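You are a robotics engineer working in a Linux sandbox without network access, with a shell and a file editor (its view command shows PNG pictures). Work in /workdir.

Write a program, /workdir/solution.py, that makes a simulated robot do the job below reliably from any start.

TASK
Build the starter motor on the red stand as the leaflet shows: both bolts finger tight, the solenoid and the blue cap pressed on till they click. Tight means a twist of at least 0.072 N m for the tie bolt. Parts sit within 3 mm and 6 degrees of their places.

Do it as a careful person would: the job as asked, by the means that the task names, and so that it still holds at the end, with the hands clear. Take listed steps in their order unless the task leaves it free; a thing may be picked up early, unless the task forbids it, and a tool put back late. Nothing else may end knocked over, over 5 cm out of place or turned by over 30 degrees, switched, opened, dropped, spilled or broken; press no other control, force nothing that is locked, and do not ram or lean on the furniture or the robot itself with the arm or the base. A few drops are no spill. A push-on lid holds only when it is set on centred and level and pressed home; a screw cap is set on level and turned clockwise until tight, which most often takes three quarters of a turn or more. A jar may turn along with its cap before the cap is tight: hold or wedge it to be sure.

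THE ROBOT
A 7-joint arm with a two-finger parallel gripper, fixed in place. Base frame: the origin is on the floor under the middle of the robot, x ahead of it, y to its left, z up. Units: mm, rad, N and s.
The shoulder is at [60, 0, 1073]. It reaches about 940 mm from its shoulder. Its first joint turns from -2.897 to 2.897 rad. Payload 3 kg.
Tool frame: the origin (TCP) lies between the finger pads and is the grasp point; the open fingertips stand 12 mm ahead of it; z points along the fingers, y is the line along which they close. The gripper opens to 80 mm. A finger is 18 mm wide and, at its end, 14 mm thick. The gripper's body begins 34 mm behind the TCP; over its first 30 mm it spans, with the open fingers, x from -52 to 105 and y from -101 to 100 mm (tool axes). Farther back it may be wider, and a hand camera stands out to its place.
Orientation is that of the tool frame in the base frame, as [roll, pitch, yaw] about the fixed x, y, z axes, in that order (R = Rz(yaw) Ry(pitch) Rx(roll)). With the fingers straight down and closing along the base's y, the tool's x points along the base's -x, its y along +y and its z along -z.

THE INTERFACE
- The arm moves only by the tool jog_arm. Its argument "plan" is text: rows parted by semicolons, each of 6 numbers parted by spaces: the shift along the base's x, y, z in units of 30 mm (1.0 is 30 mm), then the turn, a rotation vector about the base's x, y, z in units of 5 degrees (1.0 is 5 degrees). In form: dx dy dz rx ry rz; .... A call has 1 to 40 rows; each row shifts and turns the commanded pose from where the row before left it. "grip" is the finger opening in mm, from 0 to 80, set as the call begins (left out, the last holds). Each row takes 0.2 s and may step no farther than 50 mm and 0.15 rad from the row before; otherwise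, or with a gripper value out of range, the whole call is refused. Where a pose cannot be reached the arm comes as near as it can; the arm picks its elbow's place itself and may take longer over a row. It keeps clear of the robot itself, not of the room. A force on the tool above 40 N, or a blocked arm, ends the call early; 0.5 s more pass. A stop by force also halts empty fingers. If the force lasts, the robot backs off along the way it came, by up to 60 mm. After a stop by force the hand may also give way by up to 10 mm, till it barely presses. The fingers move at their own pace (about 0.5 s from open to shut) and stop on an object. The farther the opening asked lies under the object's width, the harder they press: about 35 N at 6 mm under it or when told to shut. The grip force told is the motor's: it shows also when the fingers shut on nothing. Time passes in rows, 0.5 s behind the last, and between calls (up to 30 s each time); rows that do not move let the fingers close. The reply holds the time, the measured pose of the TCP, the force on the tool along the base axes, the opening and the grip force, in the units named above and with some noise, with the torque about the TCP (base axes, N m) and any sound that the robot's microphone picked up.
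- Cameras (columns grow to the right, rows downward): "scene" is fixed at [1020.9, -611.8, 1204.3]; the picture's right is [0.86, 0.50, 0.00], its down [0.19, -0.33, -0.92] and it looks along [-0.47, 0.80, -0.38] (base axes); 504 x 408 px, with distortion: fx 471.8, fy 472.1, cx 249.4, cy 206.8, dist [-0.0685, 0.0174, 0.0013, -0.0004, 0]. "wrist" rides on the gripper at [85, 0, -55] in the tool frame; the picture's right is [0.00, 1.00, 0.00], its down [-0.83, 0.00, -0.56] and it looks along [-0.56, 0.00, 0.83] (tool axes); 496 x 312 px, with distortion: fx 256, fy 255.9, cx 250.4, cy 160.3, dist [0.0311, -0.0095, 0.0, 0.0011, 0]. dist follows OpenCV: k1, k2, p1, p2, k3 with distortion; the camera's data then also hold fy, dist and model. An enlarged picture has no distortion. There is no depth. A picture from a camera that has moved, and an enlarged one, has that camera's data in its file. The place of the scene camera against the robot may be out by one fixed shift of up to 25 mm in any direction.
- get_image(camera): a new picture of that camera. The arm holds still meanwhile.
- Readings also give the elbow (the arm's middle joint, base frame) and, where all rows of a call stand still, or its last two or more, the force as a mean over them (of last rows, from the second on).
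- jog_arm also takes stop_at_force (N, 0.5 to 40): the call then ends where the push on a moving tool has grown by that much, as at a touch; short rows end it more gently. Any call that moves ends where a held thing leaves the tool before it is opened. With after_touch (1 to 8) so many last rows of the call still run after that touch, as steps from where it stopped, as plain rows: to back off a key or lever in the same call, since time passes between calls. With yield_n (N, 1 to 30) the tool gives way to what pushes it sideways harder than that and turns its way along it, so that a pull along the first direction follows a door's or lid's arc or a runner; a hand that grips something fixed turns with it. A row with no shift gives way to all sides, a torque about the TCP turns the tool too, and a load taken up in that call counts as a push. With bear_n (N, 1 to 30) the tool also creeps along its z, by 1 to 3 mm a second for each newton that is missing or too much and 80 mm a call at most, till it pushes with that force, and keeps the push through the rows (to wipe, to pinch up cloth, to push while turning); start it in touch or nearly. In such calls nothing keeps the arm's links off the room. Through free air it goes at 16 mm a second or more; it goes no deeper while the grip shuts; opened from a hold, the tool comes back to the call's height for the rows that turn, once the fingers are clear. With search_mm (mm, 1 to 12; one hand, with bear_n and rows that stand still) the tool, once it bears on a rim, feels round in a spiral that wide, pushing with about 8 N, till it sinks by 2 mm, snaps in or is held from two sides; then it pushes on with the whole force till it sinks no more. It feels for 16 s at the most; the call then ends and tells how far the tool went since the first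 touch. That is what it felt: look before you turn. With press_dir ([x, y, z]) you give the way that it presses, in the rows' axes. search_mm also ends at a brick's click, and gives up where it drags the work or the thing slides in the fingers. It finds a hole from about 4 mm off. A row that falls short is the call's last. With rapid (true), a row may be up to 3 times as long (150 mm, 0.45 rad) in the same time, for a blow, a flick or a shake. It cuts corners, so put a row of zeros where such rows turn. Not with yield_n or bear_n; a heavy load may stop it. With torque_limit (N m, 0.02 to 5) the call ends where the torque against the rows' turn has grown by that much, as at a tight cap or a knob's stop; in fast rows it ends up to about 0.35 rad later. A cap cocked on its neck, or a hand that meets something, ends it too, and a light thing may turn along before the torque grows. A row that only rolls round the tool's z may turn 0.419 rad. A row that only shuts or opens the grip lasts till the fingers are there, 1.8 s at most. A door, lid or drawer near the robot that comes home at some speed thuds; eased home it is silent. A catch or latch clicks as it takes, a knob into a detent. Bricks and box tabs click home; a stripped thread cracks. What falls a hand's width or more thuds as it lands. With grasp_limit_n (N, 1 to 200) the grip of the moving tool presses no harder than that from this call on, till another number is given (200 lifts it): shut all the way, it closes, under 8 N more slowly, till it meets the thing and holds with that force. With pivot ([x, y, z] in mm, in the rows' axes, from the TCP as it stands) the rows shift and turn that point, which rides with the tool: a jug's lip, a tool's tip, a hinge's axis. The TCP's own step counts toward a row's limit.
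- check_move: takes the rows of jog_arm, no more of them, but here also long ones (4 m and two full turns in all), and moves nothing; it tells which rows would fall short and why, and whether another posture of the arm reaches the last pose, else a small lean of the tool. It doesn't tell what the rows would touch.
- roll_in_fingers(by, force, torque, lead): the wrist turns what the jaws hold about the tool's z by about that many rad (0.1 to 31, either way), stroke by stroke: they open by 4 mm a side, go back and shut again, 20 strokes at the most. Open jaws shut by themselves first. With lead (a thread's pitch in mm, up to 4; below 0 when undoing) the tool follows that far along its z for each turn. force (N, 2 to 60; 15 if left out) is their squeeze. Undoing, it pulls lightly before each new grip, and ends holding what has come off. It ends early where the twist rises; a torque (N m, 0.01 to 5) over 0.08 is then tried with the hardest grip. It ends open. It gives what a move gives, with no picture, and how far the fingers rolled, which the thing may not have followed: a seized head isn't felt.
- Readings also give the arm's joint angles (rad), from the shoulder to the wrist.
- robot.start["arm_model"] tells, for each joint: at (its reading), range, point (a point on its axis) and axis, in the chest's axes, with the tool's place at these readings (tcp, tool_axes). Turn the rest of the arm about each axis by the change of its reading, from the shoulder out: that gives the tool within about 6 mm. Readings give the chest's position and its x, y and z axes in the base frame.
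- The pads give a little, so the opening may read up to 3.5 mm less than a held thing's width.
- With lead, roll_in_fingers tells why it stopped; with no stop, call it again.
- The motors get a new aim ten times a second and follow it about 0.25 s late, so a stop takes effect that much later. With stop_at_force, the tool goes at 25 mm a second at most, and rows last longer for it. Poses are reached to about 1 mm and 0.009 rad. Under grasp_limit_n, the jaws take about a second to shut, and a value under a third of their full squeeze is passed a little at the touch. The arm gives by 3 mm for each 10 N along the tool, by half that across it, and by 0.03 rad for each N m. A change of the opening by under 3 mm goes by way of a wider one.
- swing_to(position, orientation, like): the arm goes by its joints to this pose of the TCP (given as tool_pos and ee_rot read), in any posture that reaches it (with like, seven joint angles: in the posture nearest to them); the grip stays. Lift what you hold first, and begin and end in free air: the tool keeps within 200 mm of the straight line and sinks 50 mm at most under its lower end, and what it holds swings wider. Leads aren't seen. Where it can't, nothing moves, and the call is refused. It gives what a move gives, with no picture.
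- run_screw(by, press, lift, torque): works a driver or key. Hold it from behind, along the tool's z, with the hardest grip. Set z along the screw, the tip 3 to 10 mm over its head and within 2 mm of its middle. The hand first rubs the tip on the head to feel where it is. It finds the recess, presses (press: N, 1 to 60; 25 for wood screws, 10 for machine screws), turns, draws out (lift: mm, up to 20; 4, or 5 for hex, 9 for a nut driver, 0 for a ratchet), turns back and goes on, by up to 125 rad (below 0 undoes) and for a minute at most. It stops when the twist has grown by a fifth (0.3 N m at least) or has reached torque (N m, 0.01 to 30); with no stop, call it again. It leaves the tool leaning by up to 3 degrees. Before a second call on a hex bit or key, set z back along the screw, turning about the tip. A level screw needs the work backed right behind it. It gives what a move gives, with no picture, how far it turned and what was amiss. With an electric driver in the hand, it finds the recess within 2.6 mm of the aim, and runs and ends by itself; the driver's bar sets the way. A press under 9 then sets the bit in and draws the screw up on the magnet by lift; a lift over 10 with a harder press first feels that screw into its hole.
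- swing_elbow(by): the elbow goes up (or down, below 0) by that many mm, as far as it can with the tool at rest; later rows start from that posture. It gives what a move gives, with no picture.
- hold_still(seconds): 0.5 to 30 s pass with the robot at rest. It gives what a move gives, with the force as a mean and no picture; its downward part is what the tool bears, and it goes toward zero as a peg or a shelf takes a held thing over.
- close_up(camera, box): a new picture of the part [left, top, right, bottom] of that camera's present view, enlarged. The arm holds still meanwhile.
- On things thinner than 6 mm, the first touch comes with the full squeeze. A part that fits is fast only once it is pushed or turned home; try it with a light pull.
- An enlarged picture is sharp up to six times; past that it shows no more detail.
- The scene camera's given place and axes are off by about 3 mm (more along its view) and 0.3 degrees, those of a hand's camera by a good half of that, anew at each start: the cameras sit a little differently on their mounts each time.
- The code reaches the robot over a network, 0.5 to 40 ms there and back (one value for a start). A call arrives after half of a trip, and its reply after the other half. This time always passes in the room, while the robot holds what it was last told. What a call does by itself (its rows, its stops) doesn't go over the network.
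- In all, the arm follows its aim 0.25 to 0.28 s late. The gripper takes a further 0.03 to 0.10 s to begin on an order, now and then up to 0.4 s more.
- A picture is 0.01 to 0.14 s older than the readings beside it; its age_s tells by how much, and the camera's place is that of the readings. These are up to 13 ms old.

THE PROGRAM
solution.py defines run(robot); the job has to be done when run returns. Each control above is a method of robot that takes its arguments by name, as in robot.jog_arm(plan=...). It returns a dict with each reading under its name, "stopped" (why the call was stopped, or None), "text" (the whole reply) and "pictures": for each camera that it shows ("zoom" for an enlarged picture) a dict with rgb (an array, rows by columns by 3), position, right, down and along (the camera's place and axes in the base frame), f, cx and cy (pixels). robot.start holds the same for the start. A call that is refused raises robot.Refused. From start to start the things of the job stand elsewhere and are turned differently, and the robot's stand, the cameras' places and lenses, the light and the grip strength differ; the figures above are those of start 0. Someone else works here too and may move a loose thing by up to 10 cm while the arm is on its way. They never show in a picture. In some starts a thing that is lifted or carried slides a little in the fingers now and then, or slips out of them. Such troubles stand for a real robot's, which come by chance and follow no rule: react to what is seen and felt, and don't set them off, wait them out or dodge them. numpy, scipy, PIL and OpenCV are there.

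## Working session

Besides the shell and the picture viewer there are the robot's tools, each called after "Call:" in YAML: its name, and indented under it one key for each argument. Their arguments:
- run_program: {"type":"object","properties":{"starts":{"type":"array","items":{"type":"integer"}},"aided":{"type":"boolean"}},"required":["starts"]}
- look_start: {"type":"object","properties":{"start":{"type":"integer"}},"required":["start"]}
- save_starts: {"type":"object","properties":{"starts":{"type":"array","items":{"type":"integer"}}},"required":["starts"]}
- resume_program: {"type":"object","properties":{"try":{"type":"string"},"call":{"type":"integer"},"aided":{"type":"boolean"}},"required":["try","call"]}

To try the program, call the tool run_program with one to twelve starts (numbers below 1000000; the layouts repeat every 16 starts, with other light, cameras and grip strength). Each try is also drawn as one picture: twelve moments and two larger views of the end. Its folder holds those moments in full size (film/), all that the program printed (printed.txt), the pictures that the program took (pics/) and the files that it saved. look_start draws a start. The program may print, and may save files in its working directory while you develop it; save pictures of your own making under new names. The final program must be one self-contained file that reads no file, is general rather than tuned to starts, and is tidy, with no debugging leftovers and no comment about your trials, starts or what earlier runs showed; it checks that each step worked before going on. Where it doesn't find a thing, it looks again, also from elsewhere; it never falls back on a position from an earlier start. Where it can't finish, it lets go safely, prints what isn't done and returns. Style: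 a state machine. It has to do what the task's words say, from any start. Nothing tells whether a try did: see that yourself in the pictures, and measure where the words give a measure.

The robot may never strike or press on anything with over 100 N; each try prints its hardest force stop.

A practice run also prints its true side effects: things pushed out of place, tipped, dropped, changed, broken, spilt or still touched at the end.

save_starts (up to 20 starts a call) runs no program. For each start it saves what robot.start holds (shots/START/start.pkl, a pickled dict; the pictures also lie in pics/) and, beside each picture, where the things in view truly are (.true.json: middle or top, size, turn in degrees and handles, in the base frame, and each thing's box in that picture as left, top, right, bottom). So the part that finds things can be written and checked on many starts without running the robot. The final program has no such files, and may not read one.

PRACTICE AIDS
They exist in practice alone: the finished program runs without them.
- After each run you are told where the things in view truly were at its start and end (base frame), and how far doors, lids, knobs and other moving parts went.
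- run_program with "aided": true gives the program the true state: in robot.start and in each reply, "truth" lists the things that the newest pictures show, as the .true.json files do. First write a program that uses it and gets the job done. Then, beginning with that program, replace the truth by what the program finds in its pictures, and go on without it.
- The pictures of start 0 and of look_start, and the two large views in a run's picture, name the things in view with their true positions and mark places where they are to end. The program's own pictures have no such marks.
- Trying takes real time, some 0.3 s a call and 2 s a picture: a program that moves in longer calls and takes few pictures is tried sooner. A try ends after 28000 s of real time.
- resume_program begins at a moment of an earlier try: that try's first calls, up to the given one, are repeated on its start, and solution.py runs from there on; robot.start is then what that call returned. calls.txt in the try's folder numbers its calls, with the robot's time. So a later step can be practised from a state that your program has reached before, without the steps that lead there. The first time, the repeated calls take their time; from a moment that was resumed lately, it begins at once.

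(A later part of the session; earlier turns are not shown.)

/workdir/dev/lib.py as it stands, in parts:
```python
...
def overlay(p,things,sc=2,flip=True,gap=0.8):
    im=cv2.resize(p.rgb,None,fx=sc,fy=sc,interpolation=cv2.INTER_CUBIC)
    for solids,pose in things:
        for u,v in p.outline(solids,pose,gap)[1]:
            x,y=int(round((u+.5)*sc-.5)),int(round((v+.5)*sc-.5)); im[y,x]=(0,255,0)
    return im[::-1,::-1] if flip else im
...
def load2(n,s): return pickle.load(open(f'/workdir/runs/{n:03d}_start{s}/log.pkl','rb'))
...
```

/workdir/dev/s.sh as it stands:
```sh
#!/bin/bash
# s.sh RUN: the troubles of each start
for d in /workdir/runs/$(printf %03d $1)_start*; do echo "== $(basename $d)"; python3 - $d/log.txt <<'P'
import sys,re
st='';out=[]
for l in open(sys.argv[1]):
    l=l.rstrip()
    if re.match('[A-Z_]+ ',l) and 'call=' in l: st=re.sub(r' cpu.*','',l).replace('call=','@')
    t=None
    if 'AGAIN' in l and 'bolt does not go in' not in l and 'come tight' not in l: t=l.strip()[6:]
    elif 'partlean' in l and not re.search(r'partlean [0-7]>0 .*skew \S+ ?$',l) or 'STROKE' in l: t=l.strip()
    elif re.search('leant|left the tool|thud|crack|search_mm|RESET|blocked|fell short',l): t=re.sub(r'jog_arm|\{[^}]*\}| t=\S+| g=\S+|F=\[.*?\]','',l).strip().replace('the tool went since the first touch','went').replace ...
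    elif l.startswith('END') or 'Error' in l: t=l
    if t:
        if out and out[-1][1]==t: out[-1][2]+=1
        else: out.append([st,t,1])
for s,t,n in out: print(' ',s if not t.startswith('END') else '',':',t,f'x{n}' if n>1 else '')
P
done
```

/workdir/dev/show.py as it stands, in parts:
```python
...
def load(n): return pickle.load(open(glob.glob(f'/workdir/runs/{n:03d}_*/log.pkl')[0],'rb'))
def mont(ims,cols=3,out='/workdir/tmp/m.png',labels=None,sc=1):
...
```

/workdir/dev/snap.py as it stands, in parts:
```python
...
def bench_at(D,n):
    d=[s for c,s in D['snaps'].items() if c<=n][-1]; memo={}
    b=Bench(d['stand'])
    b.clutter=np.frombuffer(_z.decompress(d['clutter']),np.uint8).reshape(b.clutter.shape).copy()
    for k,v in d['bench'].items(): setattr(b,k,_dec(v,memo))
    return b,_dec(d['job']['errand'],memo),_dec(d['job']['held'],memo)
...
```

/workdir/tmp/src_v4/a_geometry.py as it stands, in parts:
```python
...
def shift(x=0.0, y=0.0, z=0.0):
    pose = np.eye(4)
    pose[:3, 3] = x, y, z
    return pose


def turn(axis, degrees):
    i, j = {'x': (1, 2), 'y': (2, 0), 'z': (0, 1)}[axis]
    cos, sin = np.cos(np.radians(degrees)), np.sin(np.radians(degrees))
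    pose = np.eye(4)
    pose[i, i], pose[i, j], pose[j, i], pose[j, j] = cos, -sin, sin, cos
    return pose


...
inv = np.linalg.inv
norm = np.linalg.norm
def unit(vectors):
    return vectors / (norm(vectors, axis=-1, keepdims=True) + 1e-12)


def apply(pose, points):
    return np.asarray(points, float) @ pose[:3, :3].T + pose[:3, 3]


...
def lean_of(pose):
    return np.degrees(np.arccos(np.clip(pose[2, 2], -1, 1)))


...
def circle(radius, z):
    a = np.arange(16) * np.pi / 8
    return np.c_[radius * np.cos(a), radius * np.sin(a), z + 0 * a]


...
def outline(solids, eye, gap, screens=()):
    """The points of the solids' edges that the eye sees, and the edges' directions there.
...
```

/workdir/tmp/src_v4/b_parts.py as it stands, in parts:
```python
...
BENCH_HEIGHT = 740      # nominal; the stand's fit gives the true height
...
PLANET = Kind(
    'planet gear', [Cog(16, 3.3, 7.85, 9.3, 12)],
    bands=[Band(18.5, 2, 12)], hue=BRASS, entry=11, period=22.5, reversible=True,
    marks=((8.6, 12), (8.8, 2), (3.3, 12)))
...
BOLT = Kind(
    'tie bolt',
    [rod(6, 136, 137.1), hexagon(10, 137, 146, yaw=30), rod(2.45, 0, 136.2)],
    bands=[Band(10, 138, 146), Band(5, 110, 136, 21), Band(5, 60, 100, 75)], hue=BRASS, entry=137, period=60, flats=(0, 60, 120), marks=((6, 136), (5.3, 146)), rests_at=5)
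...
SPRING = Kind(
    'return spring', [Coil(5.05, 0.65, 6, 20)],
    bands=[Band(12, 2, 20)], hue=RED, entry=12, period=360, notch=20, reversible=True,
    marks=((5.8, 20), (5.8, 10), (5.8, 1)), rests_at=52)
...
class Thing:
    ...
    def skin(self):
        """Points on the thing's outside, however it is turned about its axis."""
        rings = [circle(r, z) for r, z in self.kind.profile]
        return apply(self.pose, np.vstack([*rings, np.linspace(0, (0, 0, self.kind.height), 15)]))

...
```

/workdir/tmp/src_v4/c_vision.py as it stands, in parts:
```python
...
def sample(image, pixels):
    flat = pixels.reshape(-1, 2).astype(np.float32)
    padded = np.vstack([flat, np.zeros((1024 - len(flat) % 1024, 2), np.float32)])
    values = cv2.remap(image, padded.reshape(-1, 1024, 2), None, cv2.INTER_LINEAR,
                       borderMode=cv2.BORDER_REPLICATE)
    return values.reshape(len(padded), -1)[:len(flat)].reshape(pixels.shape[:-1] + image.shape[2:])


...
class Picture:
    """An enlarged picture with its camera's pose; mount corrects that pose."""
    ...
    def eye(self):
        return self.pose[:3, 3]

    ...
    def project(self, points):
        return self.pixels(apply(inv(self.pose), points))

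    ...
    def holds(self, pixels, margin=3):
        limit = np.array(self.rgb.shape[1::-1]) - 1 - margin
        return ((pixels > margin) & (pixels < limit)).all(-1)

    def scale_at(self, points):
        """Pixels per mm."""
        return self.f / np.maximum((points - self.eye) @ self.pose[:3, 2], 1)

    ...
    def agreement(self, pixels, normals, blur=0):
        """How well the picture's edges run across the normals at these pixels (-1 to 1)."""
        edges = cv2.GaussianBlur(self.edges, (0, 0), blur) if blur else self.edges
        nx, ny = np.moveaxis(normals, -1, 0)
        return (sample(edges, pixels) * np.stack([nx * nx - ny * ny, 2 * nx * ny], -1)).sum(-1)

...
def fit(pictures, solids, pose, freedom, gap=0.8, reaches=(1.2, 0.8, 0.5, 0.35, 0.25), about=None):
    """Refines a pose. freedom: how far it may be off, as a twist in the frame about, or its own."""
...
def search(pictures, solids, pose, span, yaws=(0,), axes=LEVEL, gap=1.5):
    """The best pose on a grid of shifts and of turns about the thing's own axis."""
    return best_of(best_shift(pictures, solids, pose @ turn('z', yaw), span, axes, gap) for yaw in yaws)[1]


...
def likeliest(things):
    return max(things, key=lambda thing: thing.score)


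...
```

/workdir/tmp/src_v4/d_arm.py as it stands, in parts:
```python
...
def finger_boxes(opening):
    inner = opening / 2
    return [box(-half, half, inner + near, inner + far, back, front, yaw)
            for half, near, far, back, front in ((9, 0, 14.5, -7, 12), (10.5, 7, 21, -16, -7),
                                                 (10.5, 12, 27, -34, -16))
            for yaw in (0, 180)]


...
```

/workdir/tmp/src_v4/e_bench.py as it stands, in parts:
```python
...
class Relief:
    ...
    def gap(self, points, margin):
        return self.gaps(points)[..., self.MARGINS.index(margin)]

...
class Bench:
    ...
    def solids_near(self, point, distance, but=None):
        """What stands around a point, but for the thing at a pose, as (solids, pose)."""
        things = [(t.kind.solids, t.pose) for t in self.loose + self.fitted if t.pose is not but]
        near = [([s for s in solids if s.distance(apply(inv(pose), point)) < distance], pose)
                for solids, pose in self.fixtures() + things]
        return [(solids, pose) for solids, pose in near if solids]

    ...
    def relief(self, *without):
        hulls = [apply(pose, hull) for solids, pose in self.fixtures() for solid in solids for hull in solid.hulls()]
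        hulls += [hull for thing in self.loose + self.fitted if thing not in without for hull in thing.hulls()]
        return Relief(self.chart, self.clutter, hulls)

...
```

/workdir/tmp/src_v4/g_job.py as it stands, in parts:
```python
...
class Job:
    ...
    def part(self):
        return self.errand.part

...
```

```bash
cd /workdir/dev && cat ex.py; echo ------; cat ds.py; echo -----; cat snap.py; echo -----; cat v.py; echo ----; cat lib.py | head -80; cat w.sh
```

```text
"""ex.py RUN START:CALL ... : the pictures of the first examine at or after the call, with the accepted pose"""
from v import *
from snap import *
import re
run=int(sys.argv[1]); ims=[]; lab=[]
for a in sys.argv[2:]:
    st,call=map(int,a.split(':')); D,P=pics(run,st)
    sel=[i for i,p in enumerate(P) if p.d['state']=='examine' and p.d['n']>=call]
    sel=[i for i in sel if P[i].d['n']==P[sel[0]].d['n']]
    b,e,h=bench_at(D,P[sel[0]].d['n'])
    for i in sel[:2]:
        ims+=[overlay(P[i],[(e.part.kind.solids,e.part.pose)] if e.part in b.loose else [],1,gap=2.5)]; lab+=[f'{st} pic{i} call{P[i].d["n"]}']
mont(ims,4 if len(ims)>6 else 2,labels=lab)
------
"""the searches for lost parts in some runs"""
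from v import *
from snap import *
def cases(runs=(27,30)):
    for run in runs:
        for d in sorted(glob.glob(f'/workdir/runs/{run:03d}_start*')):
            s=int(d.split('start')[1]); D=load2(run,s); import re
            loses=[int(m) for m in re.findall(r'LOSE .* call=(\d+)',open(d+'/log.txt').read())]
            for a,b_ in zip(loses,loses[1:]+[9999]):
                sc=[x for x in D['scans'] if a<=x[0]<b_]
                ends=[c for c,x in D['snaps'].items() if a<c<=b_ and x['state'] not in('lose','examine')]
                first=next(c for c,x in D['snaps'].items() if c>=a and x['state']=='examine')
                yield dict(run=run,start=s,D=D,call=a,first=first,scans=[x for x in sc if not ends or x[0]<=ends[0]],end=ends[0] if ends else None)
if __name__=='__main__':
    ims=[];lab=[]
    for c in cases((30,)):
        if f"{c['start']}:{c['call']}" not in sys.argv[1:]: print(f"{c['start']}:{c['call']}",len(c['scans']),end='; '); continue
        D=c['D']; b,e,h=bench_at(D,c['first']); O=outlook_pics(D)
        for n,p,i,k in c['scans'][:5]:
            p=unpack(p); b.find_strays(p,O[i],KN[k]); im=p.rgb.copy(); m=norm(p.edges,axis=2)[...,None]; ims.append(cv2.resize((im*(1-m)*0.8+m*(0,255,0)).astype(np.uint8)[::-1,::-1],None,fx=.75,fy=.75)); lab.append(f"{c['start']}:{c['call']} {k}")
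    mont(ims,5,labels=lab)
-----
from lib import *
import zlib as _z
_src=open('t_log.py').read()
exec("def _enc"+_src.split("def _enc")[1].split("def _snap")[0])
exec("def _unpack"+_src.split("def _unpack")[1].split("_fs=")[0])
def bench_at(D,n):
    d=[s for c,s in D['snaps'].items() if c<=n][-1]; memo={}
    b=Bench(d['stand'])
    b.clutter=np.frombuffer(_z.decompress(d['clutter']),np.uint8).reshape(b.clutter.shape).copy()
    for k,v in d['bench'].items(): setattr(b,k,_dec(v,memo))
    return b,_dec(d['job']['errand'],memo),_dec(d['job']['held'],memo)
def outlook_pics(D): return [_unpack(p) for h,t,p in D['outlooks']]
unpack=_unpack
-----
"""v.py RUN START pic numbers... [-r raw] : pictures with fitted outlines"""
from lib import *
def pics(run,start):
    D=load2(run,start); out=[]
    for d in D['pics']:
        T=d['told']; p=Picture(dict(rgb=cv2.imdecode(d['jpg'],1),f=d['f'],cx=d['middle'][0],cy=d['middle'][1],position=T[:3,3],right=T[:3,0],down=T[:3,1],along=T[:3,2]),inv(T)@d['pose'],[(finger_boxes(d['w']),d['hand'])] if d['hand'] is not None else [])
        p.d=d; out.append(p)
    return D,out
KN={k.name:k for k in (*KINDS,BOLT_HEAD)}
def sol(n): return KN[n].solids if n in KN else STAND
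if __name__=='__main__':
    a=sys.argv[1:]; raw='-r' in a; big='-b' in a; a=[int(x) for x in a if x not in('-r','-b')]
    D,P=pics(a[0],a[1]); sel=a[2:]
    ims=[overlay(P[i],[] if raw else [(sol(n),T) for n,T in P[i].d['fits'][-1:]],2 if big else 1,gap=1.2) for i in sel]
    mont(ims,min(len(ims),2 if big else 3 if len(ims)<10 else 4),labels=[f"{i} {P[i].d['state']}" for i in sel])
----
import glob,sys,time
from show import *
for f in sorted(glob.glob('/workdir/src/[a-y]_*.py')): exec(compile(open(f).read(),f,'exec'))
np.set_printoptions(suppress=True,linewidth=200,precision=2)
def overlay(p,things,sc=2,flip=True,gap=0.8):
    im=cv2.resize(p.rgb,None,fx=sc,fy=sc,interpolation=cv2.INTER_CUBIC)
    for solids,pose in things:
        for u,v in p.outline(solids,pose,gap)[1]:
            x,y=int(round((u+.5)*sc-.5)),int(round((v+.5)*sc-.5)); im[y,x]=(0,255,0)
    return im[::-1,::-1] if flip else im
def six(T): return np.r_[T[:3,3],np.degrees(Rotation.from_matrix(T[:3,:3]).as_rotvec())]
def refine_shape(P,solids,poses,reach=0.6,skip=(),tie=True):
    """returns new solids with each lathe vertex refitted"""
    if not isinstance(poses,list): poses=[poses]*len(P)
    O=[p.outline(solids,T,0.5) for p,T in zip(P,poses)]
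    M=[]
    for p,T,(pts,px,n) in zip(P,poses,O):
        if len(pts)<5: continue
        sc=p.scale_at(apply(T,pts)).mean(); re=max(reach*sc,1.2)
        off,w=p.nearest_edges(px,n,re); w=w/(1+(off/(0.7*re))**2)**2
        J=np.stack([((p.project(apply(T,pts+e*0.01))-px)*n).sum(1)/0.01 for e in np.eye(3)],1)
        M.append(np.c_[pts,J,off,w,p.agreement(px,n)])
    M=np.vstack(M); out=[]; info=[]
    for si,s in enumerate(solids):
        if si in skip: out.append(s); continue
        if isinstance(s,Prism):
            txt=''
            for nn,o in zip(s.normals,s.offsets):
                m=(abs(M[:,:2]@nn-o)<1e-3)&(abs(s.distance(M[:,:3]))<1e-3)&(abs(M[:,2]-s.top)<1e-3)
                A=np.c_[M[m,3:5]@nn,M[m,5]];w=M[m,7]
                d=np.linalg.solve(A.T@(A*w[:,None])+np.eye(2)*20,A.T@(w*M[m,6])); txt+=f' n{nn} {o+d[0]:.2f} z{s.top+d[1]:.2f} ({M[m,8].mean() if m.any() else 0:.1f})'
            info.append(txt); out.append(s); continue
        rel=M[:,:2]-s.at; r=norm(rel,axis=1); Jr=(M[:,3:5]*rel).sum(1)/np.maximum(r,1e-6)
        n=len(s.section); A=np.eye(2*n+2)*30; b=np.zeros(2*n+2); q=[]
        for i,(ri,zi) in enumerate(s.section):
            j=(i+1)%n; rj,zj=s.section[j]
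            m=(abs(r-ri)<1e-3)&(abs(M[:,2]-zi)<1e-3); q.append((M[m,8].mean() if m.any() else 0,m.sum()))
            if ri==rj: m|=(abs(r-ri)<1e-3)&(M[:,2]>min(zi,zj)+1e-3)&(M[:,2]<max(zi,zj)-1e-3)
            B=np.zeros((m.sum(),2*n+2)); B[:,2*i]=Jr[m]; B[:,2*i+1]=M[m,5]
            if s.at.any(): B[:,-2:]=M[m,3:5]
            A+=B.T@(B*M[m,7:8]); b+=B.T@(M[m,7]*M[m,6])
            for k in (0,1):
                if s.section[i,k]==s.section[j,k]:
                    v=np.zeros(2*n+2); v[2*i+k]=1; v[2*j+k]=-1; A+=1e10*np.outer(v,v)
        d=np.linalg.solve(A,b); sec=np.round(s.section+d[:-2].reshape(-1,2)+1e-4,2); sec[s.section[:,0]==0,0]=0
        for i in range(n):
            for k in (0,1):
                if s.section[i,k]==s.section[i-1,k]: sec[i,k]=sec[i-1,k]
        out.append(Lathe(*sec,at=np.round(s.at+d[-2:],2)))
        info.append(' '.join(f'({a:g},{b_:g})'+(f'[{qq[0]:.1f}]' if qq[1] else '') for (a,b_),qq in zip(sec,q))+f' at {out[-1].at}')
    return out,info
def section_map(P,T,rmax,z0,z1,at=(0,0),res=0.1,solids=None):
    r=np.arange(0,rmax,res); z=np.arange(z1,z0,-res); acc=0
    for p in P:
        for a in np.radians(np.arange(0,360,6)):
            X=np.stack(np.broadcast_arrays(at[0]+r*np.cos(a),at[1]+r*np.sin(a),z[:,None]),-1)
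            px=p.project(apply(T,X)); t=p.project(apply(T,X+0.1*np.array([-np.sin(a),np.cos(a),0])))-px
            t/=norm(t,axis=2)[...,None]; e=sample(p.edge_field,px)
            acc=acc-(e[...,0]*(t[...,0]**2-t[...,1]**2)+e[...,1]*2*t[...,0]*t[...,1])
    return (np.clip(acc/acc.max(),0,1)**2*255).astype(np.uint8)
def load2(n,s): return pickle.load(open(f'/workdir/runs/{n:03d}_start{s}/log.pkl','rb'))
def mosaic(P,S,z=0,res=2.0,x=(-620,720),y=(-340,400)):
    X=apply(S,np.stack(np.broadcast_arrays(np.arange(*x,res)[None],np.arange(y[1],y[0],-res)[:,None],z),-1))
    out=np.zeros(X.shape,np.uint8); best=np.full(X.shape[:2],1e9)
    for p in P:
        px=p.project(X); d=norm((px-[248,156])/[248,156],axis=2)+1e10*~p.holds(px)
        m=d<best; best[m]=d[m]; out[m]=sample(cv2.GaussianBlur(p.rgb,(0,0),0.5*res),px)[m]
    return out
#!/bin/bash
# w.sh RUN START FROM TO [all]: the log between two calls
python3 - "$@" <<'P'
import sys,re
run,st,a,b=map(int,sys.argv[1:5]); n=0; full=len(sys.argv)>5
for l in open(f'/workdir/runs/{run:03d}_start{st}/log.txt'):
    l=l.rstrip(); m=re.search(r'call=(\d+)|#(\d+)',l)
    if m: n=int(m[1] or m[2])
    if not a<=n<=b: continue
    if l.strip().startswith('#') and not full and not re.search('stopped|search|leant|heard|roll_in',l): continue
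    if 'call=' in l and not full and not re.match('LOCATE|INSPECT|LOSE|SCAN|CHECK|TIGHT|RUN',l): continue
    l=re.sub(r' cpu=.*| t=\S+| g=\S+|jog_arm |stops so far[^|]*\|?|\{\} ','',l).replace('the tool went since the first touch','went').replace('it sank and bears again, or is held from two sides','SANK').replace('stopped in row','row')
    l=re.sub(r'\{[^}]*search[^}]*\}','SEARCH',l); l=re.sub(r"\{'stop_at_force': (\d+)\}",r'F\1',l); l=re.sub(r'(-?\d+\.\d)\d(?=[ \]])(?! stand)(?! of)',r'\1',l) if 'see' in l else l
    print(l.strip()[:200])
P
```

```bash
cd /workdir && dev/s.sh 27 | cut -c1-190; for d in runs/027_start*; do echo $d $(cat $d/printed.txt | head -2 | cut -c1-100); done
```

```text
== 027_start48
  BACK_OFF pinion drive @79 : the part could not be gripped 
  INSERT planet gear @157 : #163  4  p=[580.5, 294.6, 851.2]  w=16.4 went: [-2.7, -3.7, -0.6] 
  LOSE planet gear @169 : the part was lost 
  INSERT planet gear @183 : #186  4  p=[586.7, 296.4, 866.9]  w=16.1 went: [2.7, -1.6, -0.2] 
  INSERT planet gear @183 : the part would not go in 
  INSERT planet gear @188 : #194  4  p=[581.4, 294.3, 855.9]  w=16.1 went: [-2.0, -3.3, -11.0] | stopped in row 4: SANK; RESET 
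  LOSE planet gear @200 : the part was lost 
  INSERT planet gear @217 : #223  4  p=[581.3, 295.7, 854.4]  w=16.4 went: [-1.8, -1.4, -11.6] | stopped in row 4: SANK; RESET 
  INSPECT planet gear @247 : the part does not sit right 
  INSERT planet gear @263 : #268  4  p=[599.4, 279.4, 856.9]  w=16.0 went: [-2.9, -2.6, -11.0] | stopped in row 4: SANK; RESET 
  TAKE tie bolt @404 : #408  12  p=[517.5, 467.4, 926.9]  w=0.0 stopped in row 7: the held thing left the tool; RESET 
  LOSE tie bolt @408 : the part was lost 
   : END left=5 call=565 cpu=287 real=1468 
== 027_start49
  INSERT pinion drive @90 : #94  4  p=[678.6, 84.7, 834.6]  w=23.1 went: [-1.5, 0.0, -0.4] | stopped in row 4: SANK; RESET 
  CARRY bearing disc @215 : #216  25  p=[784.7, 79.4, 819.9]  w=0.2 stopped in row 13: the held thing left the tool; RESET 
  LOSE bearing disc @216 : the part was lost 
   : END left=0 call=557 cpu=151 real=1467 
== 027_start51
  CARRY bearing disc @206 : #207  33  p=[643.9, 363.5, 784.9]  w=0.1 stopped in row 17: the held thing left the tool; RESET 
  LOSE bearing disc @207 : the part was lost 
  INSERT armature @254 : #260  4  p=[494.9, 468.3, 928.0]  w=23.5 went: [2.3, -2.0, -0.3] 
  TAKE tie bolt @381 : #386  12  p=[378.6, 679.1, 926.9]  w=0.1 stopped in row 8: the held thing left the tool; RESET 
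  LOSE tie bolt @386 : the part was lost 
  BACK_OFF tie bolt @411 : the part could not be gripped x6
   : END left=5 call=474 cpu=175 real=1195 
== 027_start53
  APPROACH planet carrier @106 : the part was not where it had been seen 
  LOSE planet carrier @112 : the part was lost 
  CHOOSE planet carrier @226 : parts are missing x2
   : END left=16 call=351 cpu=197 real=931 
== 027_start54
   : END left=0 call=509 cpu=140 real=1392 
== 027_start55
  INSERT armature @228 : #233  4  p=[423.1, 536.9, 931.2]  w=23.5 went: [2.5, -2.1, -0.1] 
  INSERT brush ring @274 : #279  4  p=[422.3, 541.0, 938.5]  w=46.7 went: [1.3, 0.8, -0.1] 
  TAKE return spring @473 : #475  9  p=[294.3, 716.9, 820.8]  w=26.5 the wrist leant on something, up to 16 N 
  TAKE return spring @473 : #476  2  p=[294.3, 716.9, 820.8]  w=10.4 the wrist leant on something, up to 17 N 
  CARRY return spring @476 : #477  40  p=[460.6, 499.9, 903.0]  w=10.0 the wrist leant on something, up to 9 N 
   : END left=0 call=540 cpu=153 real=1513 
== 027_start56
  APPROACH planet gear @164 : the part was not where it had been seen 
  CARRY brush ring @272 : #273  40  p=[442.9, 287.5, 770.5]  w=0.0 stopped in row 18: the held thing left the tool; RESET 
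  LOSE brush ring @273 : the part was lost 
  CARRY tie bolt @339 : #340  37  p=[467.7, 584.1, 902.6]  w=0.2 stopped in row 21: the held thing left the tool; RESET 
  LOSE tie bolt @340 : the part was lost 
   : END left=5 call=401 cpu=186 real=1117 
== 027_start58
  INSERT planet gear @152 : #155  4  p=[444.2, 438.5, 856.4]  w=16.9 went: [-0.1, 0.0, -9.3] | stopped in row 4: SANK; RESET 
  INSERT planet gear @173 : #176  4  p=[459.6, 420.0, 857.2]  w=16.1 went: [-0.5, -2.0, -1.4] 
  INSPECT planet gear @178 : the part does not sit right 
  INSERT planet gear @193 : #198  4  p=[459.8, 423.3, 857.3]  w=16.4 went: [-0.4, -0.3, -9.7] | stopped in row 4: SANK; RESET 
  INSPECT planet gear @201 : the part does not sit right 
   : END left=0 call=578 cpu=157 real=1544 
== 027_start59
  INSERT planet gear @156 : #159  4  p=[297.7, 512.0, 852.6]  w=16.9 went: [-3.1, 1.4, -0.2] 
  INSPECT planet gear @187 : the part does not sit right x2
  CARRY brush ring @319 : #320  40  p=[251.6, 425.4, 914.1]  w=0.0 stopped in row 33: the held thing left the tool; RESET 
  LOSE brush ring @320 : the part was lost 
  CARRY brush ring @342 : #343  30  p=[249.8, 424.8, 957.9]  w=0.0 heard: thud | stopped in row 16: the held thing left the tool; RESET 
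  LOSE brush ring @343 : the part was lost 
  CARRY brush ring @365 : #366  30  p=[251.1, 421.2, 834.8]  w=0.0 stopped in row 10: the held thing left the tool; RESET 
  LOSE brush ring @366 : the part was lost 
   : END left=5 call=543 cpu=222 real=1440 
== 027_start60
  APPROACH planet gear @148 : the part was not where it had been seen 
  LOSE planet gear @154 : the part was lost 
  INSPECT planet gear @205 : the part does not sit right x2
  INSERT bearing disc @311 : #314  4  p=[630.3, -63.9, 869.3]  w=20.8 went: [0.2, 1.1, 0.1] | stops so far: 1, the hardest at 40 N | stopped in row 4: the force on the tool passed its limit 
  LOSE armature @331 : #333  9  p=[631.9, -64.5, 1000.6]  w=17.7 heard: thud, thud | stops so far: 1, the hardest at 40 N 
  LOSE armature @331 : the part was lost 
   : END left=10 call=376 cpu=144 real=960 
== 027_start61
  CARRY planet gear @132 : #133  31  p=[307.1, 451.7, 793.8]  w=0.0 stopped in row 15: the held thing left the tool; RESET 
  LOSE planet gear @133 : the part was lost 
  CARRY rear bracket @336 : #337  30  p=[557.1, 297.1, 808.9]  w=0.1 stopped in row 10: the held thing left the tool; RESET 
  LOSE rear bracket @337 : the part was lost 
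  TAKE tie bolt @423 : #427  12  p=[308.3, 608.2, 937.2]  w=0.0 stopped in row 9: the held thing left the tool; RESET 
  LOSE tie bolt @427 : the part was lost 
  BACK_OFF tie bolt @464 : the part could not be gripped x6
   : END left=5 call=524 cpu=224 real=1298 
== 027_start62
  INSERT pinion drive @93 : #98  4  p=[632.1, 86.9, 833.1]  w=22.7 went: [1.7, 2.2, -0.8] | stopped in row 4: SANK; RESET 
  APPROACH planet gear @173 : #174  20  p=[785.2, 409.3, 841.0]  w=80.0 stops so far: 1, the hardest at 48 N | stopped in row 16: the force on the tool passed its limit at 48 N (the readings
  DRAW_BACK planet gear @174 : the arm met something on its way 
  INSERT armature @251 : #254  4  p=[630.2, 82.7, 928.3]  w=23.7 went: [0.0, -2.7, -0.6] | stops so far: 1, the hardest at 48 N 
   : END left=6 call=352 cpu=121 real=1036 
runs/027_start48 Stopped at the tie bolt: the hand cannot get at the part. Not done: tie bolt, solenoid core, return spring, solenoid can, blue cap
runs/027_start49 The starter motor is built.
runs/027_start51 Stopped at the tie bolt: the part could not be gripped. Not done: tie bolt, solenoid core, return spring, solenoid can, blue cap
runs/027_start53 Stopped at the planet carrier: the hand cannot get at the part. Not done: planet carrier, planet gear, planet gear, planet gear, ring gear, bearing disc, armature,
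runs/027_start54 The starter motor is built.
runs/027_start55 The starter motor is built.
runs/027_start56 Stopped at the tie bolt: the hand cannot get at the part. Not done: tie bolt, solenoid core, return spring, solenoid can, blue cap
runs/027_start58 The starter motor is built.
runs/027_start59 Stopped at the tie bolt: the fingers did not get around a bolt's head. Not done: tie bolt, solenoid core, return spring, solenoid can, blue cap
runs/027_start60 solution.py:1726: UserWarning: Gimbal lock detected. Setting third angle to zero since it is not pos if not self.strays or (lead := likeliest(self.strays)).score < 0.13:
runs/027_start61 Stopped at the tie bolt: the part could not be gripped. Not done: tie bolt, solenoid core, return spring, solenoid can, blue cap
runs/027_start62 Stopped at the tie bolt: row 1 steps farther than a row can; nothing moved. Not done: tie bolt, tie bolt, solenoid core, return spring, solenoid can, blue cap
```

```bash
cd /workdir/dev && cat > mkex.py <<'E'
"""collects all examine cases -> ../tmp/ex/*.pkl"""
from v import *
from snap import *
import os,re
os.makedirs('../tmp/ex',exist_ok=True)
for run in map(int,sys.argv[1:]):
  for d in sorted(glob.glob(f'/workdir/runs/{run:03d}_start*')):
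    s=int(d.split('start')[1])
    try: D=load2(run,s)
    except Exception as e: print(d,e); continue
    by={}
    for p in D['pics']:
        if p['state']=='examine': by.setdefault(p['n'],[]).append(p)
    out=[]
    for n,ps in by.items():
        c=[c for c in D['snaps'] if c<n][-1]; nxt=[x for k,x in D['snaps'].items() if k>=n]
        b,e,h=bench_at(D,c); acc=None
        if nxt and nxt[0]['state'] not in('examine','scan','survey'):
            b2,e2,_=bench_at(D,[k for k in D['snaps'] if k>=n][0])
            new=[t for t in b2.loose if t.kind is e.part.kind and all(norm(t.pose-o.pose)>1e-3 for o in b.loose)]
            acc=new[0].pose if new else None
        pickle.dump(dict(snaps={0:D['snaps'][c]},pics=ps,acc=acc),open(f'../tmp/ex/{run}_{s}_{n:03d}.pkl','wb')); out.append(f'{n}{e.part.kind.name.split()[-1][:4]}{"+" if acc is not None else ""}')
    print(run,s,' '.join(out))
E
python3 mkex.py 27 28 29 30
```

```text
27 48 173gear+ 204gear+ 425bolt 429bolt 433bolt 437bolt 441bolt 457bolt 461bolt 465bolt 469bolt 473bolt 478bolt 482bolt 486bolt 502bolt+
27 49 233disc+
27 51 225disc+ 402bolt+
27 53 126carr 130carr 134carr 149carr 153carr 157carr
27 54 
27 55 
27 56 288ring+ 357bolt+
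27 58 
27 59 334ring+ 357ring+ 381ring+
27 60 166gear+ 338arma 354arma 358arma+
27 61 148gear+ 355brac+ 445bolt 449bolt 453bolt+
27 62 
28 56 
29 56 
30 64 101driv+ 137driv+ 174carr+ 269core+ 315spri+ 334spri+
30 65 130carr+ 148core 164core+ 210spri 214spri 218spri+
30 66 104driv+ 115driv 130driv+ 203carr+ 617core+ 672spri+
30 68 137carr+ 166core+ 216spri+
30 69 106driv+ 247core+ 294spri+ 303spri 319spri+ 328spri 343spri+ 352spri 367spri+
30 70 114carr+ 184core+ 237spri+
30 71 129carr+ 294arma+ 305arma+ 314arma+ 375ring+ 599spri+
30 73 291ring+ 319ring+ 382bolt 400bolt+ 418bolt+ 477bolt+ 593core+ 645spri 649spri 653spri 657spri 661spri
30 74 106driv+ 292arma 297arma 301arma 305arma 318arma 334arma 350arma 365arma 523arma 527arma 531arma 535arma 547arma 562arma+ 594core+ 643spri 647spri 651spri 655spri 659spri 673spri 677spri 681spri 685spri 689spri 693spri 708spri 712spri 716spri 730spri 734spri 738spri 742spri 746spri 750spri 754spri 758spri 774spri 778spri 782spri 786spri 799spri 804spri 808spri 812spri 839spri
30 76 96driv+ 102driv+ 108driv+ 114driv+ 120driv+ 126driv+ 132driv+ 138driv+ 144driv+ 150driv+ 156driv+ 162driv+ 198core+ 252spri+
30 78 126carr+ 244core+ 290spri+ 317spri+
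30 79 109driv+ 160carr+ 570core+ 619spri+
```

```bash
cd /workdir/dev && cat > exlib.py <<'E'
from v import *
from snap import *
def load_case(name):
    X=pickle.load(open(f'/workdir/tmp/ex/{name}.pkl','rb')); b,e,h=bench_at(X,0); P=[]
    for d in X['pics']:
        T=d['told']; P.append(Picture(dict(rgb=cv2.imdecode(d['jpg'],1),f=d['f'],cx=d['middle'][0],cy=d['middle'][1],position=T[:3,3],right=T[:3,0],down=T[:3,1],along=T[:3,2]),inv(T)@d['pose'],[(finger_boxes(d['w']),d['hand'])]))
    A_=0;B_=0
    for p in P:
        r=unit(p.pose[:3,:3]@np.r_[(np.array(p.rgb.shape[1::-1])/2-p.middle)/p.f,1]); M=np.eye(3)-np.outer(r,r); A_=A_+M; B_=B_+M@p.eye
    c=np.linalg.solve(A_,B_)
    for p in P: p.screens+=b.solids_near(c,130)
    return b,e.part.kind,P,c,X['acc']
def names(): return sorted(f.split('/')[-1][:-4] for f in glob.glob('/workdir/tmp/ex/*.pkl'))
if __name__=='__main__':
    ims=[];lab=[]
    for n in sys.argv[1:]:
        b,k,P,c,acc=load_case(n)
        for p in P[:2]: ims.append(cv2.resize(overlay(p,[],1).copy(),None,fx=.6,fy=.6,interpolation=cv2.INTER_AREA)); lab.append(n+' '+k.name)
    mont(ims,6,labels=lab)
E
python3 exlib.py 27_48_173 27_48_204 27_53_126 27_53_130 27_60_338 27_60_358 30_64_174 30_65_130 30_70_114 30_76_096 30_78_126 30_74_292 30_74_297 30_74_562 30_65_148 30_65_210 30_66_115 30_69_303 30_69_319 30_71_294 30_71_305
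```

```text
(no output)
```

View /workdir/tmp/m.png

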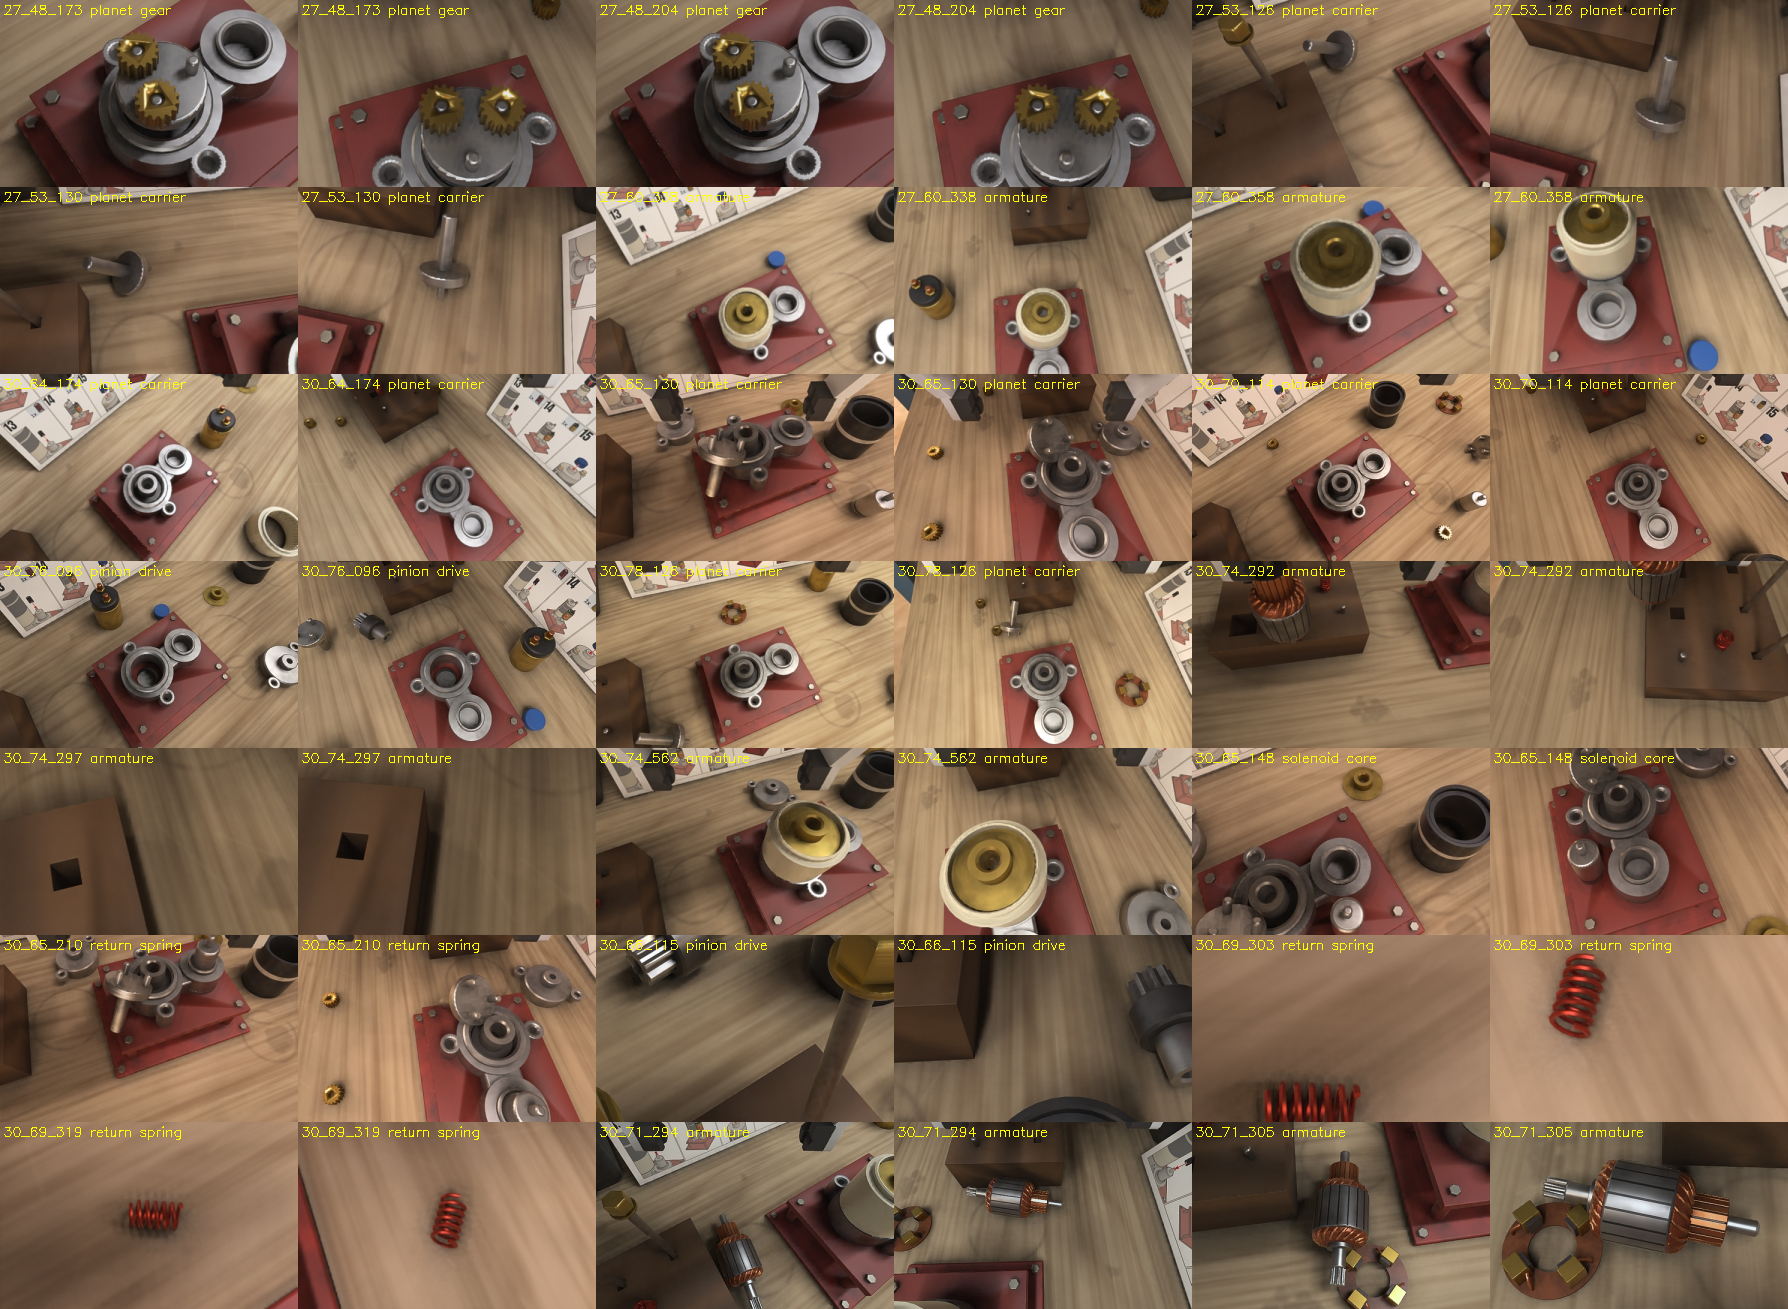

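```bash
cd /workdir/dev && cat > proto.py <<'E'
def doubled(normals):
    """The cos and sin of twice the normals' angles."""
    nx, ny = np.moveaxis(normals, -1, 0)
    return np.stack([nx * nx - ny * ny, 2 * nx * ny], -1)


COMPASS = circle(1, 0)[::2, :2].T    # eight directions of an edge, as doubled angles


def wipe_known_edges(self):
    known = np.zeros((*self.rgb.shape[:2], 8), np.uint8)
    for solids, pose in self.screens:
        _, pixels, normals = self.outline(solids, pose, 1)
        columns, rows = pixels.round().astype(int).T
        known[rows, columns] |= doubled(normals) @ COMPASS > 0.6
    width = 3 + 2 * int(1.0 * self.f / (self.eye[2] - BENCH_HEIGHT))
    known = cv2.dilate(known, np.ones((width, width)))
    self.edges = self.edges * (1 - np.take_along_axis(known, (self.edges @ COMPASS).argmax(2)[..., None], 2))
Picture.wipe_known_edges=wipe_known_edges


class Matcher:
    """Scores a thing's outline at many places at once."""
    def __init__(self, picture, places, slack):
        self.picture=copy.copy(picture); self.picture.screens=[]
        self.centre=places.mean(0)
        self.cell = picture.scale_at(self.centre)*slack/1.5
        shown = np.maximum(2*picture.edges @ COMPASS.astype(np.float32) - norm(picture.edges,axis=2)[...,None],0)**2
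        w=max(1,round(1.5*self.cell))|1
        shown = cv2.GaussianBlur(cv2.dilate(shown,np.ones((w,w))),(0,0),0.7*self.cell)
        self.shown = cv2.resize(shown,None,fx=1/self.cell,fy=1/self.cell)
        self.cells = (picture.project(places)+0.5)/self.cell-0.5
        self.pad=None
    def scores(self, solids, pose, gap):
        p=self.picture
        points,directions=outline(solids,apply(inv(pose),p.eye),gap)
        pixels=p.project(apply(pose,points)); along=p.project(apply(pose,points+0.1*directions))-pixels
        weights=norm(along,axis=1)
        bins=(-doubled(along)@COMPASS).argmax(1)
        cols,rows=((pixels-p.project(self.centre))/self.cell).round().astype(int).T
        h,w=self.shown.shape[:2]
        if self.pad is None:
            self.pad=np.lib.stride_tricks.sliding_window_view(np.pad(np.moveaxis(self.shown,2,0),((0,0),(60,60),(60,60))),(h,w),(1,2))
        total=np.tensordot((weights/weights.sum()).astype(np.float32),self.pad[bins,rows+60,cols+60],1)
        return sample(np.pad(total,1),self.cells+1)


def all_attitudes(kind, step):
    for lean in np.linspace(0, 180, 2*round(90/step)+1):
        if lean<91 or not kind.reversible:
            for yaw in np.linspace(0,360,max(1,round(360*np.sin(np.radians(lean))/step)),False):
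                yield turn('z',yaw)@turn('y',lean)@shift(z=-kind.height/2)


def rough_poses(pictures, kind, centre, span, relief, count=8):
    size=np.hypot(kind.height,2*kind.radius)
    slack=1+size/60
    grid=np.arange(-span,span,slack*1.0)
    places=centre+np.stack(np.meshgrid(grid,grid,grid),-1).reshape(-1,3)
    over=relief.gap(places,min(m for m in relief.MARGINS if m>size/4))
    keep=(over<size/2)&(places[:,2]>relief.floor)&np.any([p.holds(p.project(places)) for p in pictures],0)
    places=places[keep]
    M=[Matcher(p,places,slack) for p in pictures]
    body=kind.solids[:1] if kind.keyed else kind.solids
    found=[]
    for att in all_attitudes(kind,np.clip(700/size,9,20)):
        low=Thing(kind,att).skin()[:,2].min()
        s=sum(m.scores(body,shift(*m.centre)@att,1.3*slack) for m in M)/len(M)*(places[:,2]+low>relief.floor-2*slack)
        found.append(Thing(kind,shift(*places[s.argmax()])@att,s.max()))
    out=[]
    for t in sorted(found,key=lambda t:-t.score):
        if all(norm(t.middle-o.middle)>size/8 or t.pose[:3,2]@o.pose[:3,2]<0.93 for o in out): out.append(t)
        if len(out)==count: break
    return out,len(places)


def refine(pictures,kind,pose):
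    def refined(solids,pose, *reaches):
        swing = min(0.15, 8 / kind.height)
        return fit(pictures, solids, pose, (3, 3, 3, swing, swing, 2 * kind.spin), 1.2, reaches, pose @ shift(z=kind.height / 2))
    body=kind.solids[:1] if kind.keyed else kind.solids
    pose=refined(body,pose,2.5,2,1.5) if kind not in (PLANET,SPRING) else pose
    if kind.period:
        pose = search(pictures, kind.solids, pose, 1.5, np.linspace(0, kind.period, 12, False), gap=2)
    pose=refined(kind.solids,pose,1.5, 1, 0.7, 0.4, 0.25)
    return pose

def novel(pictures,solids,pose):
    shares, counts = [], []
    for picture in pictures:
        _, pixels, normals = picture.outline(solids, pose, 0.8)
        q=copy.copy(picture); q.screens=[]; q.holds=lambda px,m=3:np.ones(len(px),bool); n0=len(q.outline(solids,pose,0.8)[0])
        shown = normals.T * picture.agreement(pixels, normals) @ normals
        shares.append(linalg.eigvalsh(shown, normals.T @ normals + max(5,(0.6*n0-len(pixels))/2) * np.eye(2))[0])
        counts.append(len(pixels) + 10)
    return np.average(shares, weights=counts)
E
cat > e1.py <<'E'
from exlib import *
exec(open('proto.py').read())
ims=[];lab=[]
for n in (sys.argv[1:] or names()):
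    b,k,P,c,acc=load_case(n)
    if k is BOLT: continue
    t0=time.time()
    for p in P: p.wipe_known_edges()
    R,npl=rough_poses(P,k,c,50,b.relief()); t1=time.time()
    F=[Thing(k,q:=refine(P,k,t.pose),novel(P,k.solids,q)) for t in R]; best=likeliest(F)
    print(n,k.name.split()[-1][:4],f'{t1-t0:.0f}+{time.time()-t1:.0f}s',f'best#{F.index(best)} r{R[F.index(best)].score:.2f} {best.score:.2f} lean {lean_of(best.pose):.0f} at',apply(inv(b.stand),best.middle).round(),'| acc','-' if acc is None else f'{novel(P,k.solids,acc):.2f} d{norm(Thing(k,acc).middle-best.middle):.1f} lean {lean_of(acc):.0f}',flush=True)
    if sys.argv[1:]:
        for p in P[:2]: ims.append(cv2.resize(overlay(p,[(k.solids,best.pose)],1).copy(),None,fx=.6,fy=.6,interpolation=cv2.INTER_AREA)); lab.append(f'{n} {best.score:.2f}')
if ims: mont(ims,6,labels=lab)
E
timeout 550 python3 e1.py 27_48_173 27_53_126 27_53_130 27_60_338 27_60_358 30_64_174 30_65_130 30_70_114 30_76_096 30_78_126 30_74_292 30_74_297 30_74_562 30_65_148 30_65_210 30_66_115 30_69_303 30_69_319 30_71_294 30_71_305
```

```text
27_48_173 gear 1+2s best#0 r0.50 0.47 lean 0 at [-10. -10. 104.] | acc 0.47 d0.0 lean 0
27_53_126 carr 2+4s best#0 r0.57 0.29 lean 142 at [-124.  106.   33.] | acc -
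27_53_130 carr 2+4s best#0 r0.57 0.50 lean 135 at [-123.  107.   30.] | acc -
27_60_338 arma 3+1s best#3 r0.36 0.09 lean 144 at [ 11. -11. 165.] | acc -
27_60_358 arma 3+1s best#0 r0.26 0.03 lean 152 at [15. 36. 51.] | acc 0.00 d30.5 lean 90
30_64_174 carr 3+2s best#1 r0.32 0.09 lean 10 at [-32. -20. 133.] | acc 0.04 d65.1 lean 2
30_65_130 carr 4+3s best#0 r0.62 0.39 lean 35 at [-35. -20.  77.] | acc 0.09 d66.3 lean 72
30_70_114 carr 4+2s best#7 r0.25 0.07 lean 55 at [-39.  -4. 133.] | acc -0.00 d69.4 lean 3
30_76_096 driv 5+1s best#5 r0.22 0.12 lean 149 at [12. -8. 93.] | acc 0.00 d23.6 lean 3
30_78_126 carr 5+3s best#7 r0.27 0.10 lean 3 at [-21. -19. 110.] | acc 0.01 d42.6 lean 1
30_74_292 arma 4+2s best#3 r0.40 0.05 lean 10 at [-222.  -35.   74.] | acc -
30_74_297 arma 2+2s best#1 r0.21 0.10 lean 154 at [-288.   79.   45.] | acc -
30_74_562 arma 4+2s best#7 r0.24 0.04 lean 45 at [-22.  33.  83.] | acc 0.01 d44.8 lean 150
30_65_148 core 2+1s best#2 r0.54 0.29 lean 158 at [ 32. -36.  68.] | acc -
30_65_210 spri 2+1s best#5 r0.43 0.33 lean 22 at [-41. -46.  50.] | acc -
30_66_115 driv 3+2s best#1 r0.32 0.24 lean 95 at [-158.  197.   18.] | acc -
30_69_303 spri 1+1s best#1 r0.79 0.36 lean 90 at [ 54. 119.   8.] | acc -
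30_69_319 spri 1+2s best#0 r0.84 0.39 lean 90 at [ 52. 119.   6.] | acc 0.39 d0.1 lean 90
30_71_294 arma 4+3s best#2 r0.49 0.19 lean 85 at [-128.   39.   19.] | acc 0.39 d2.9 lean 90
30_71_305 arma 3+3s best#0 r0.64 0.14 lean 97 at [-118.  -39.   22.] | acc 0.30 d1.5 lean 89
```

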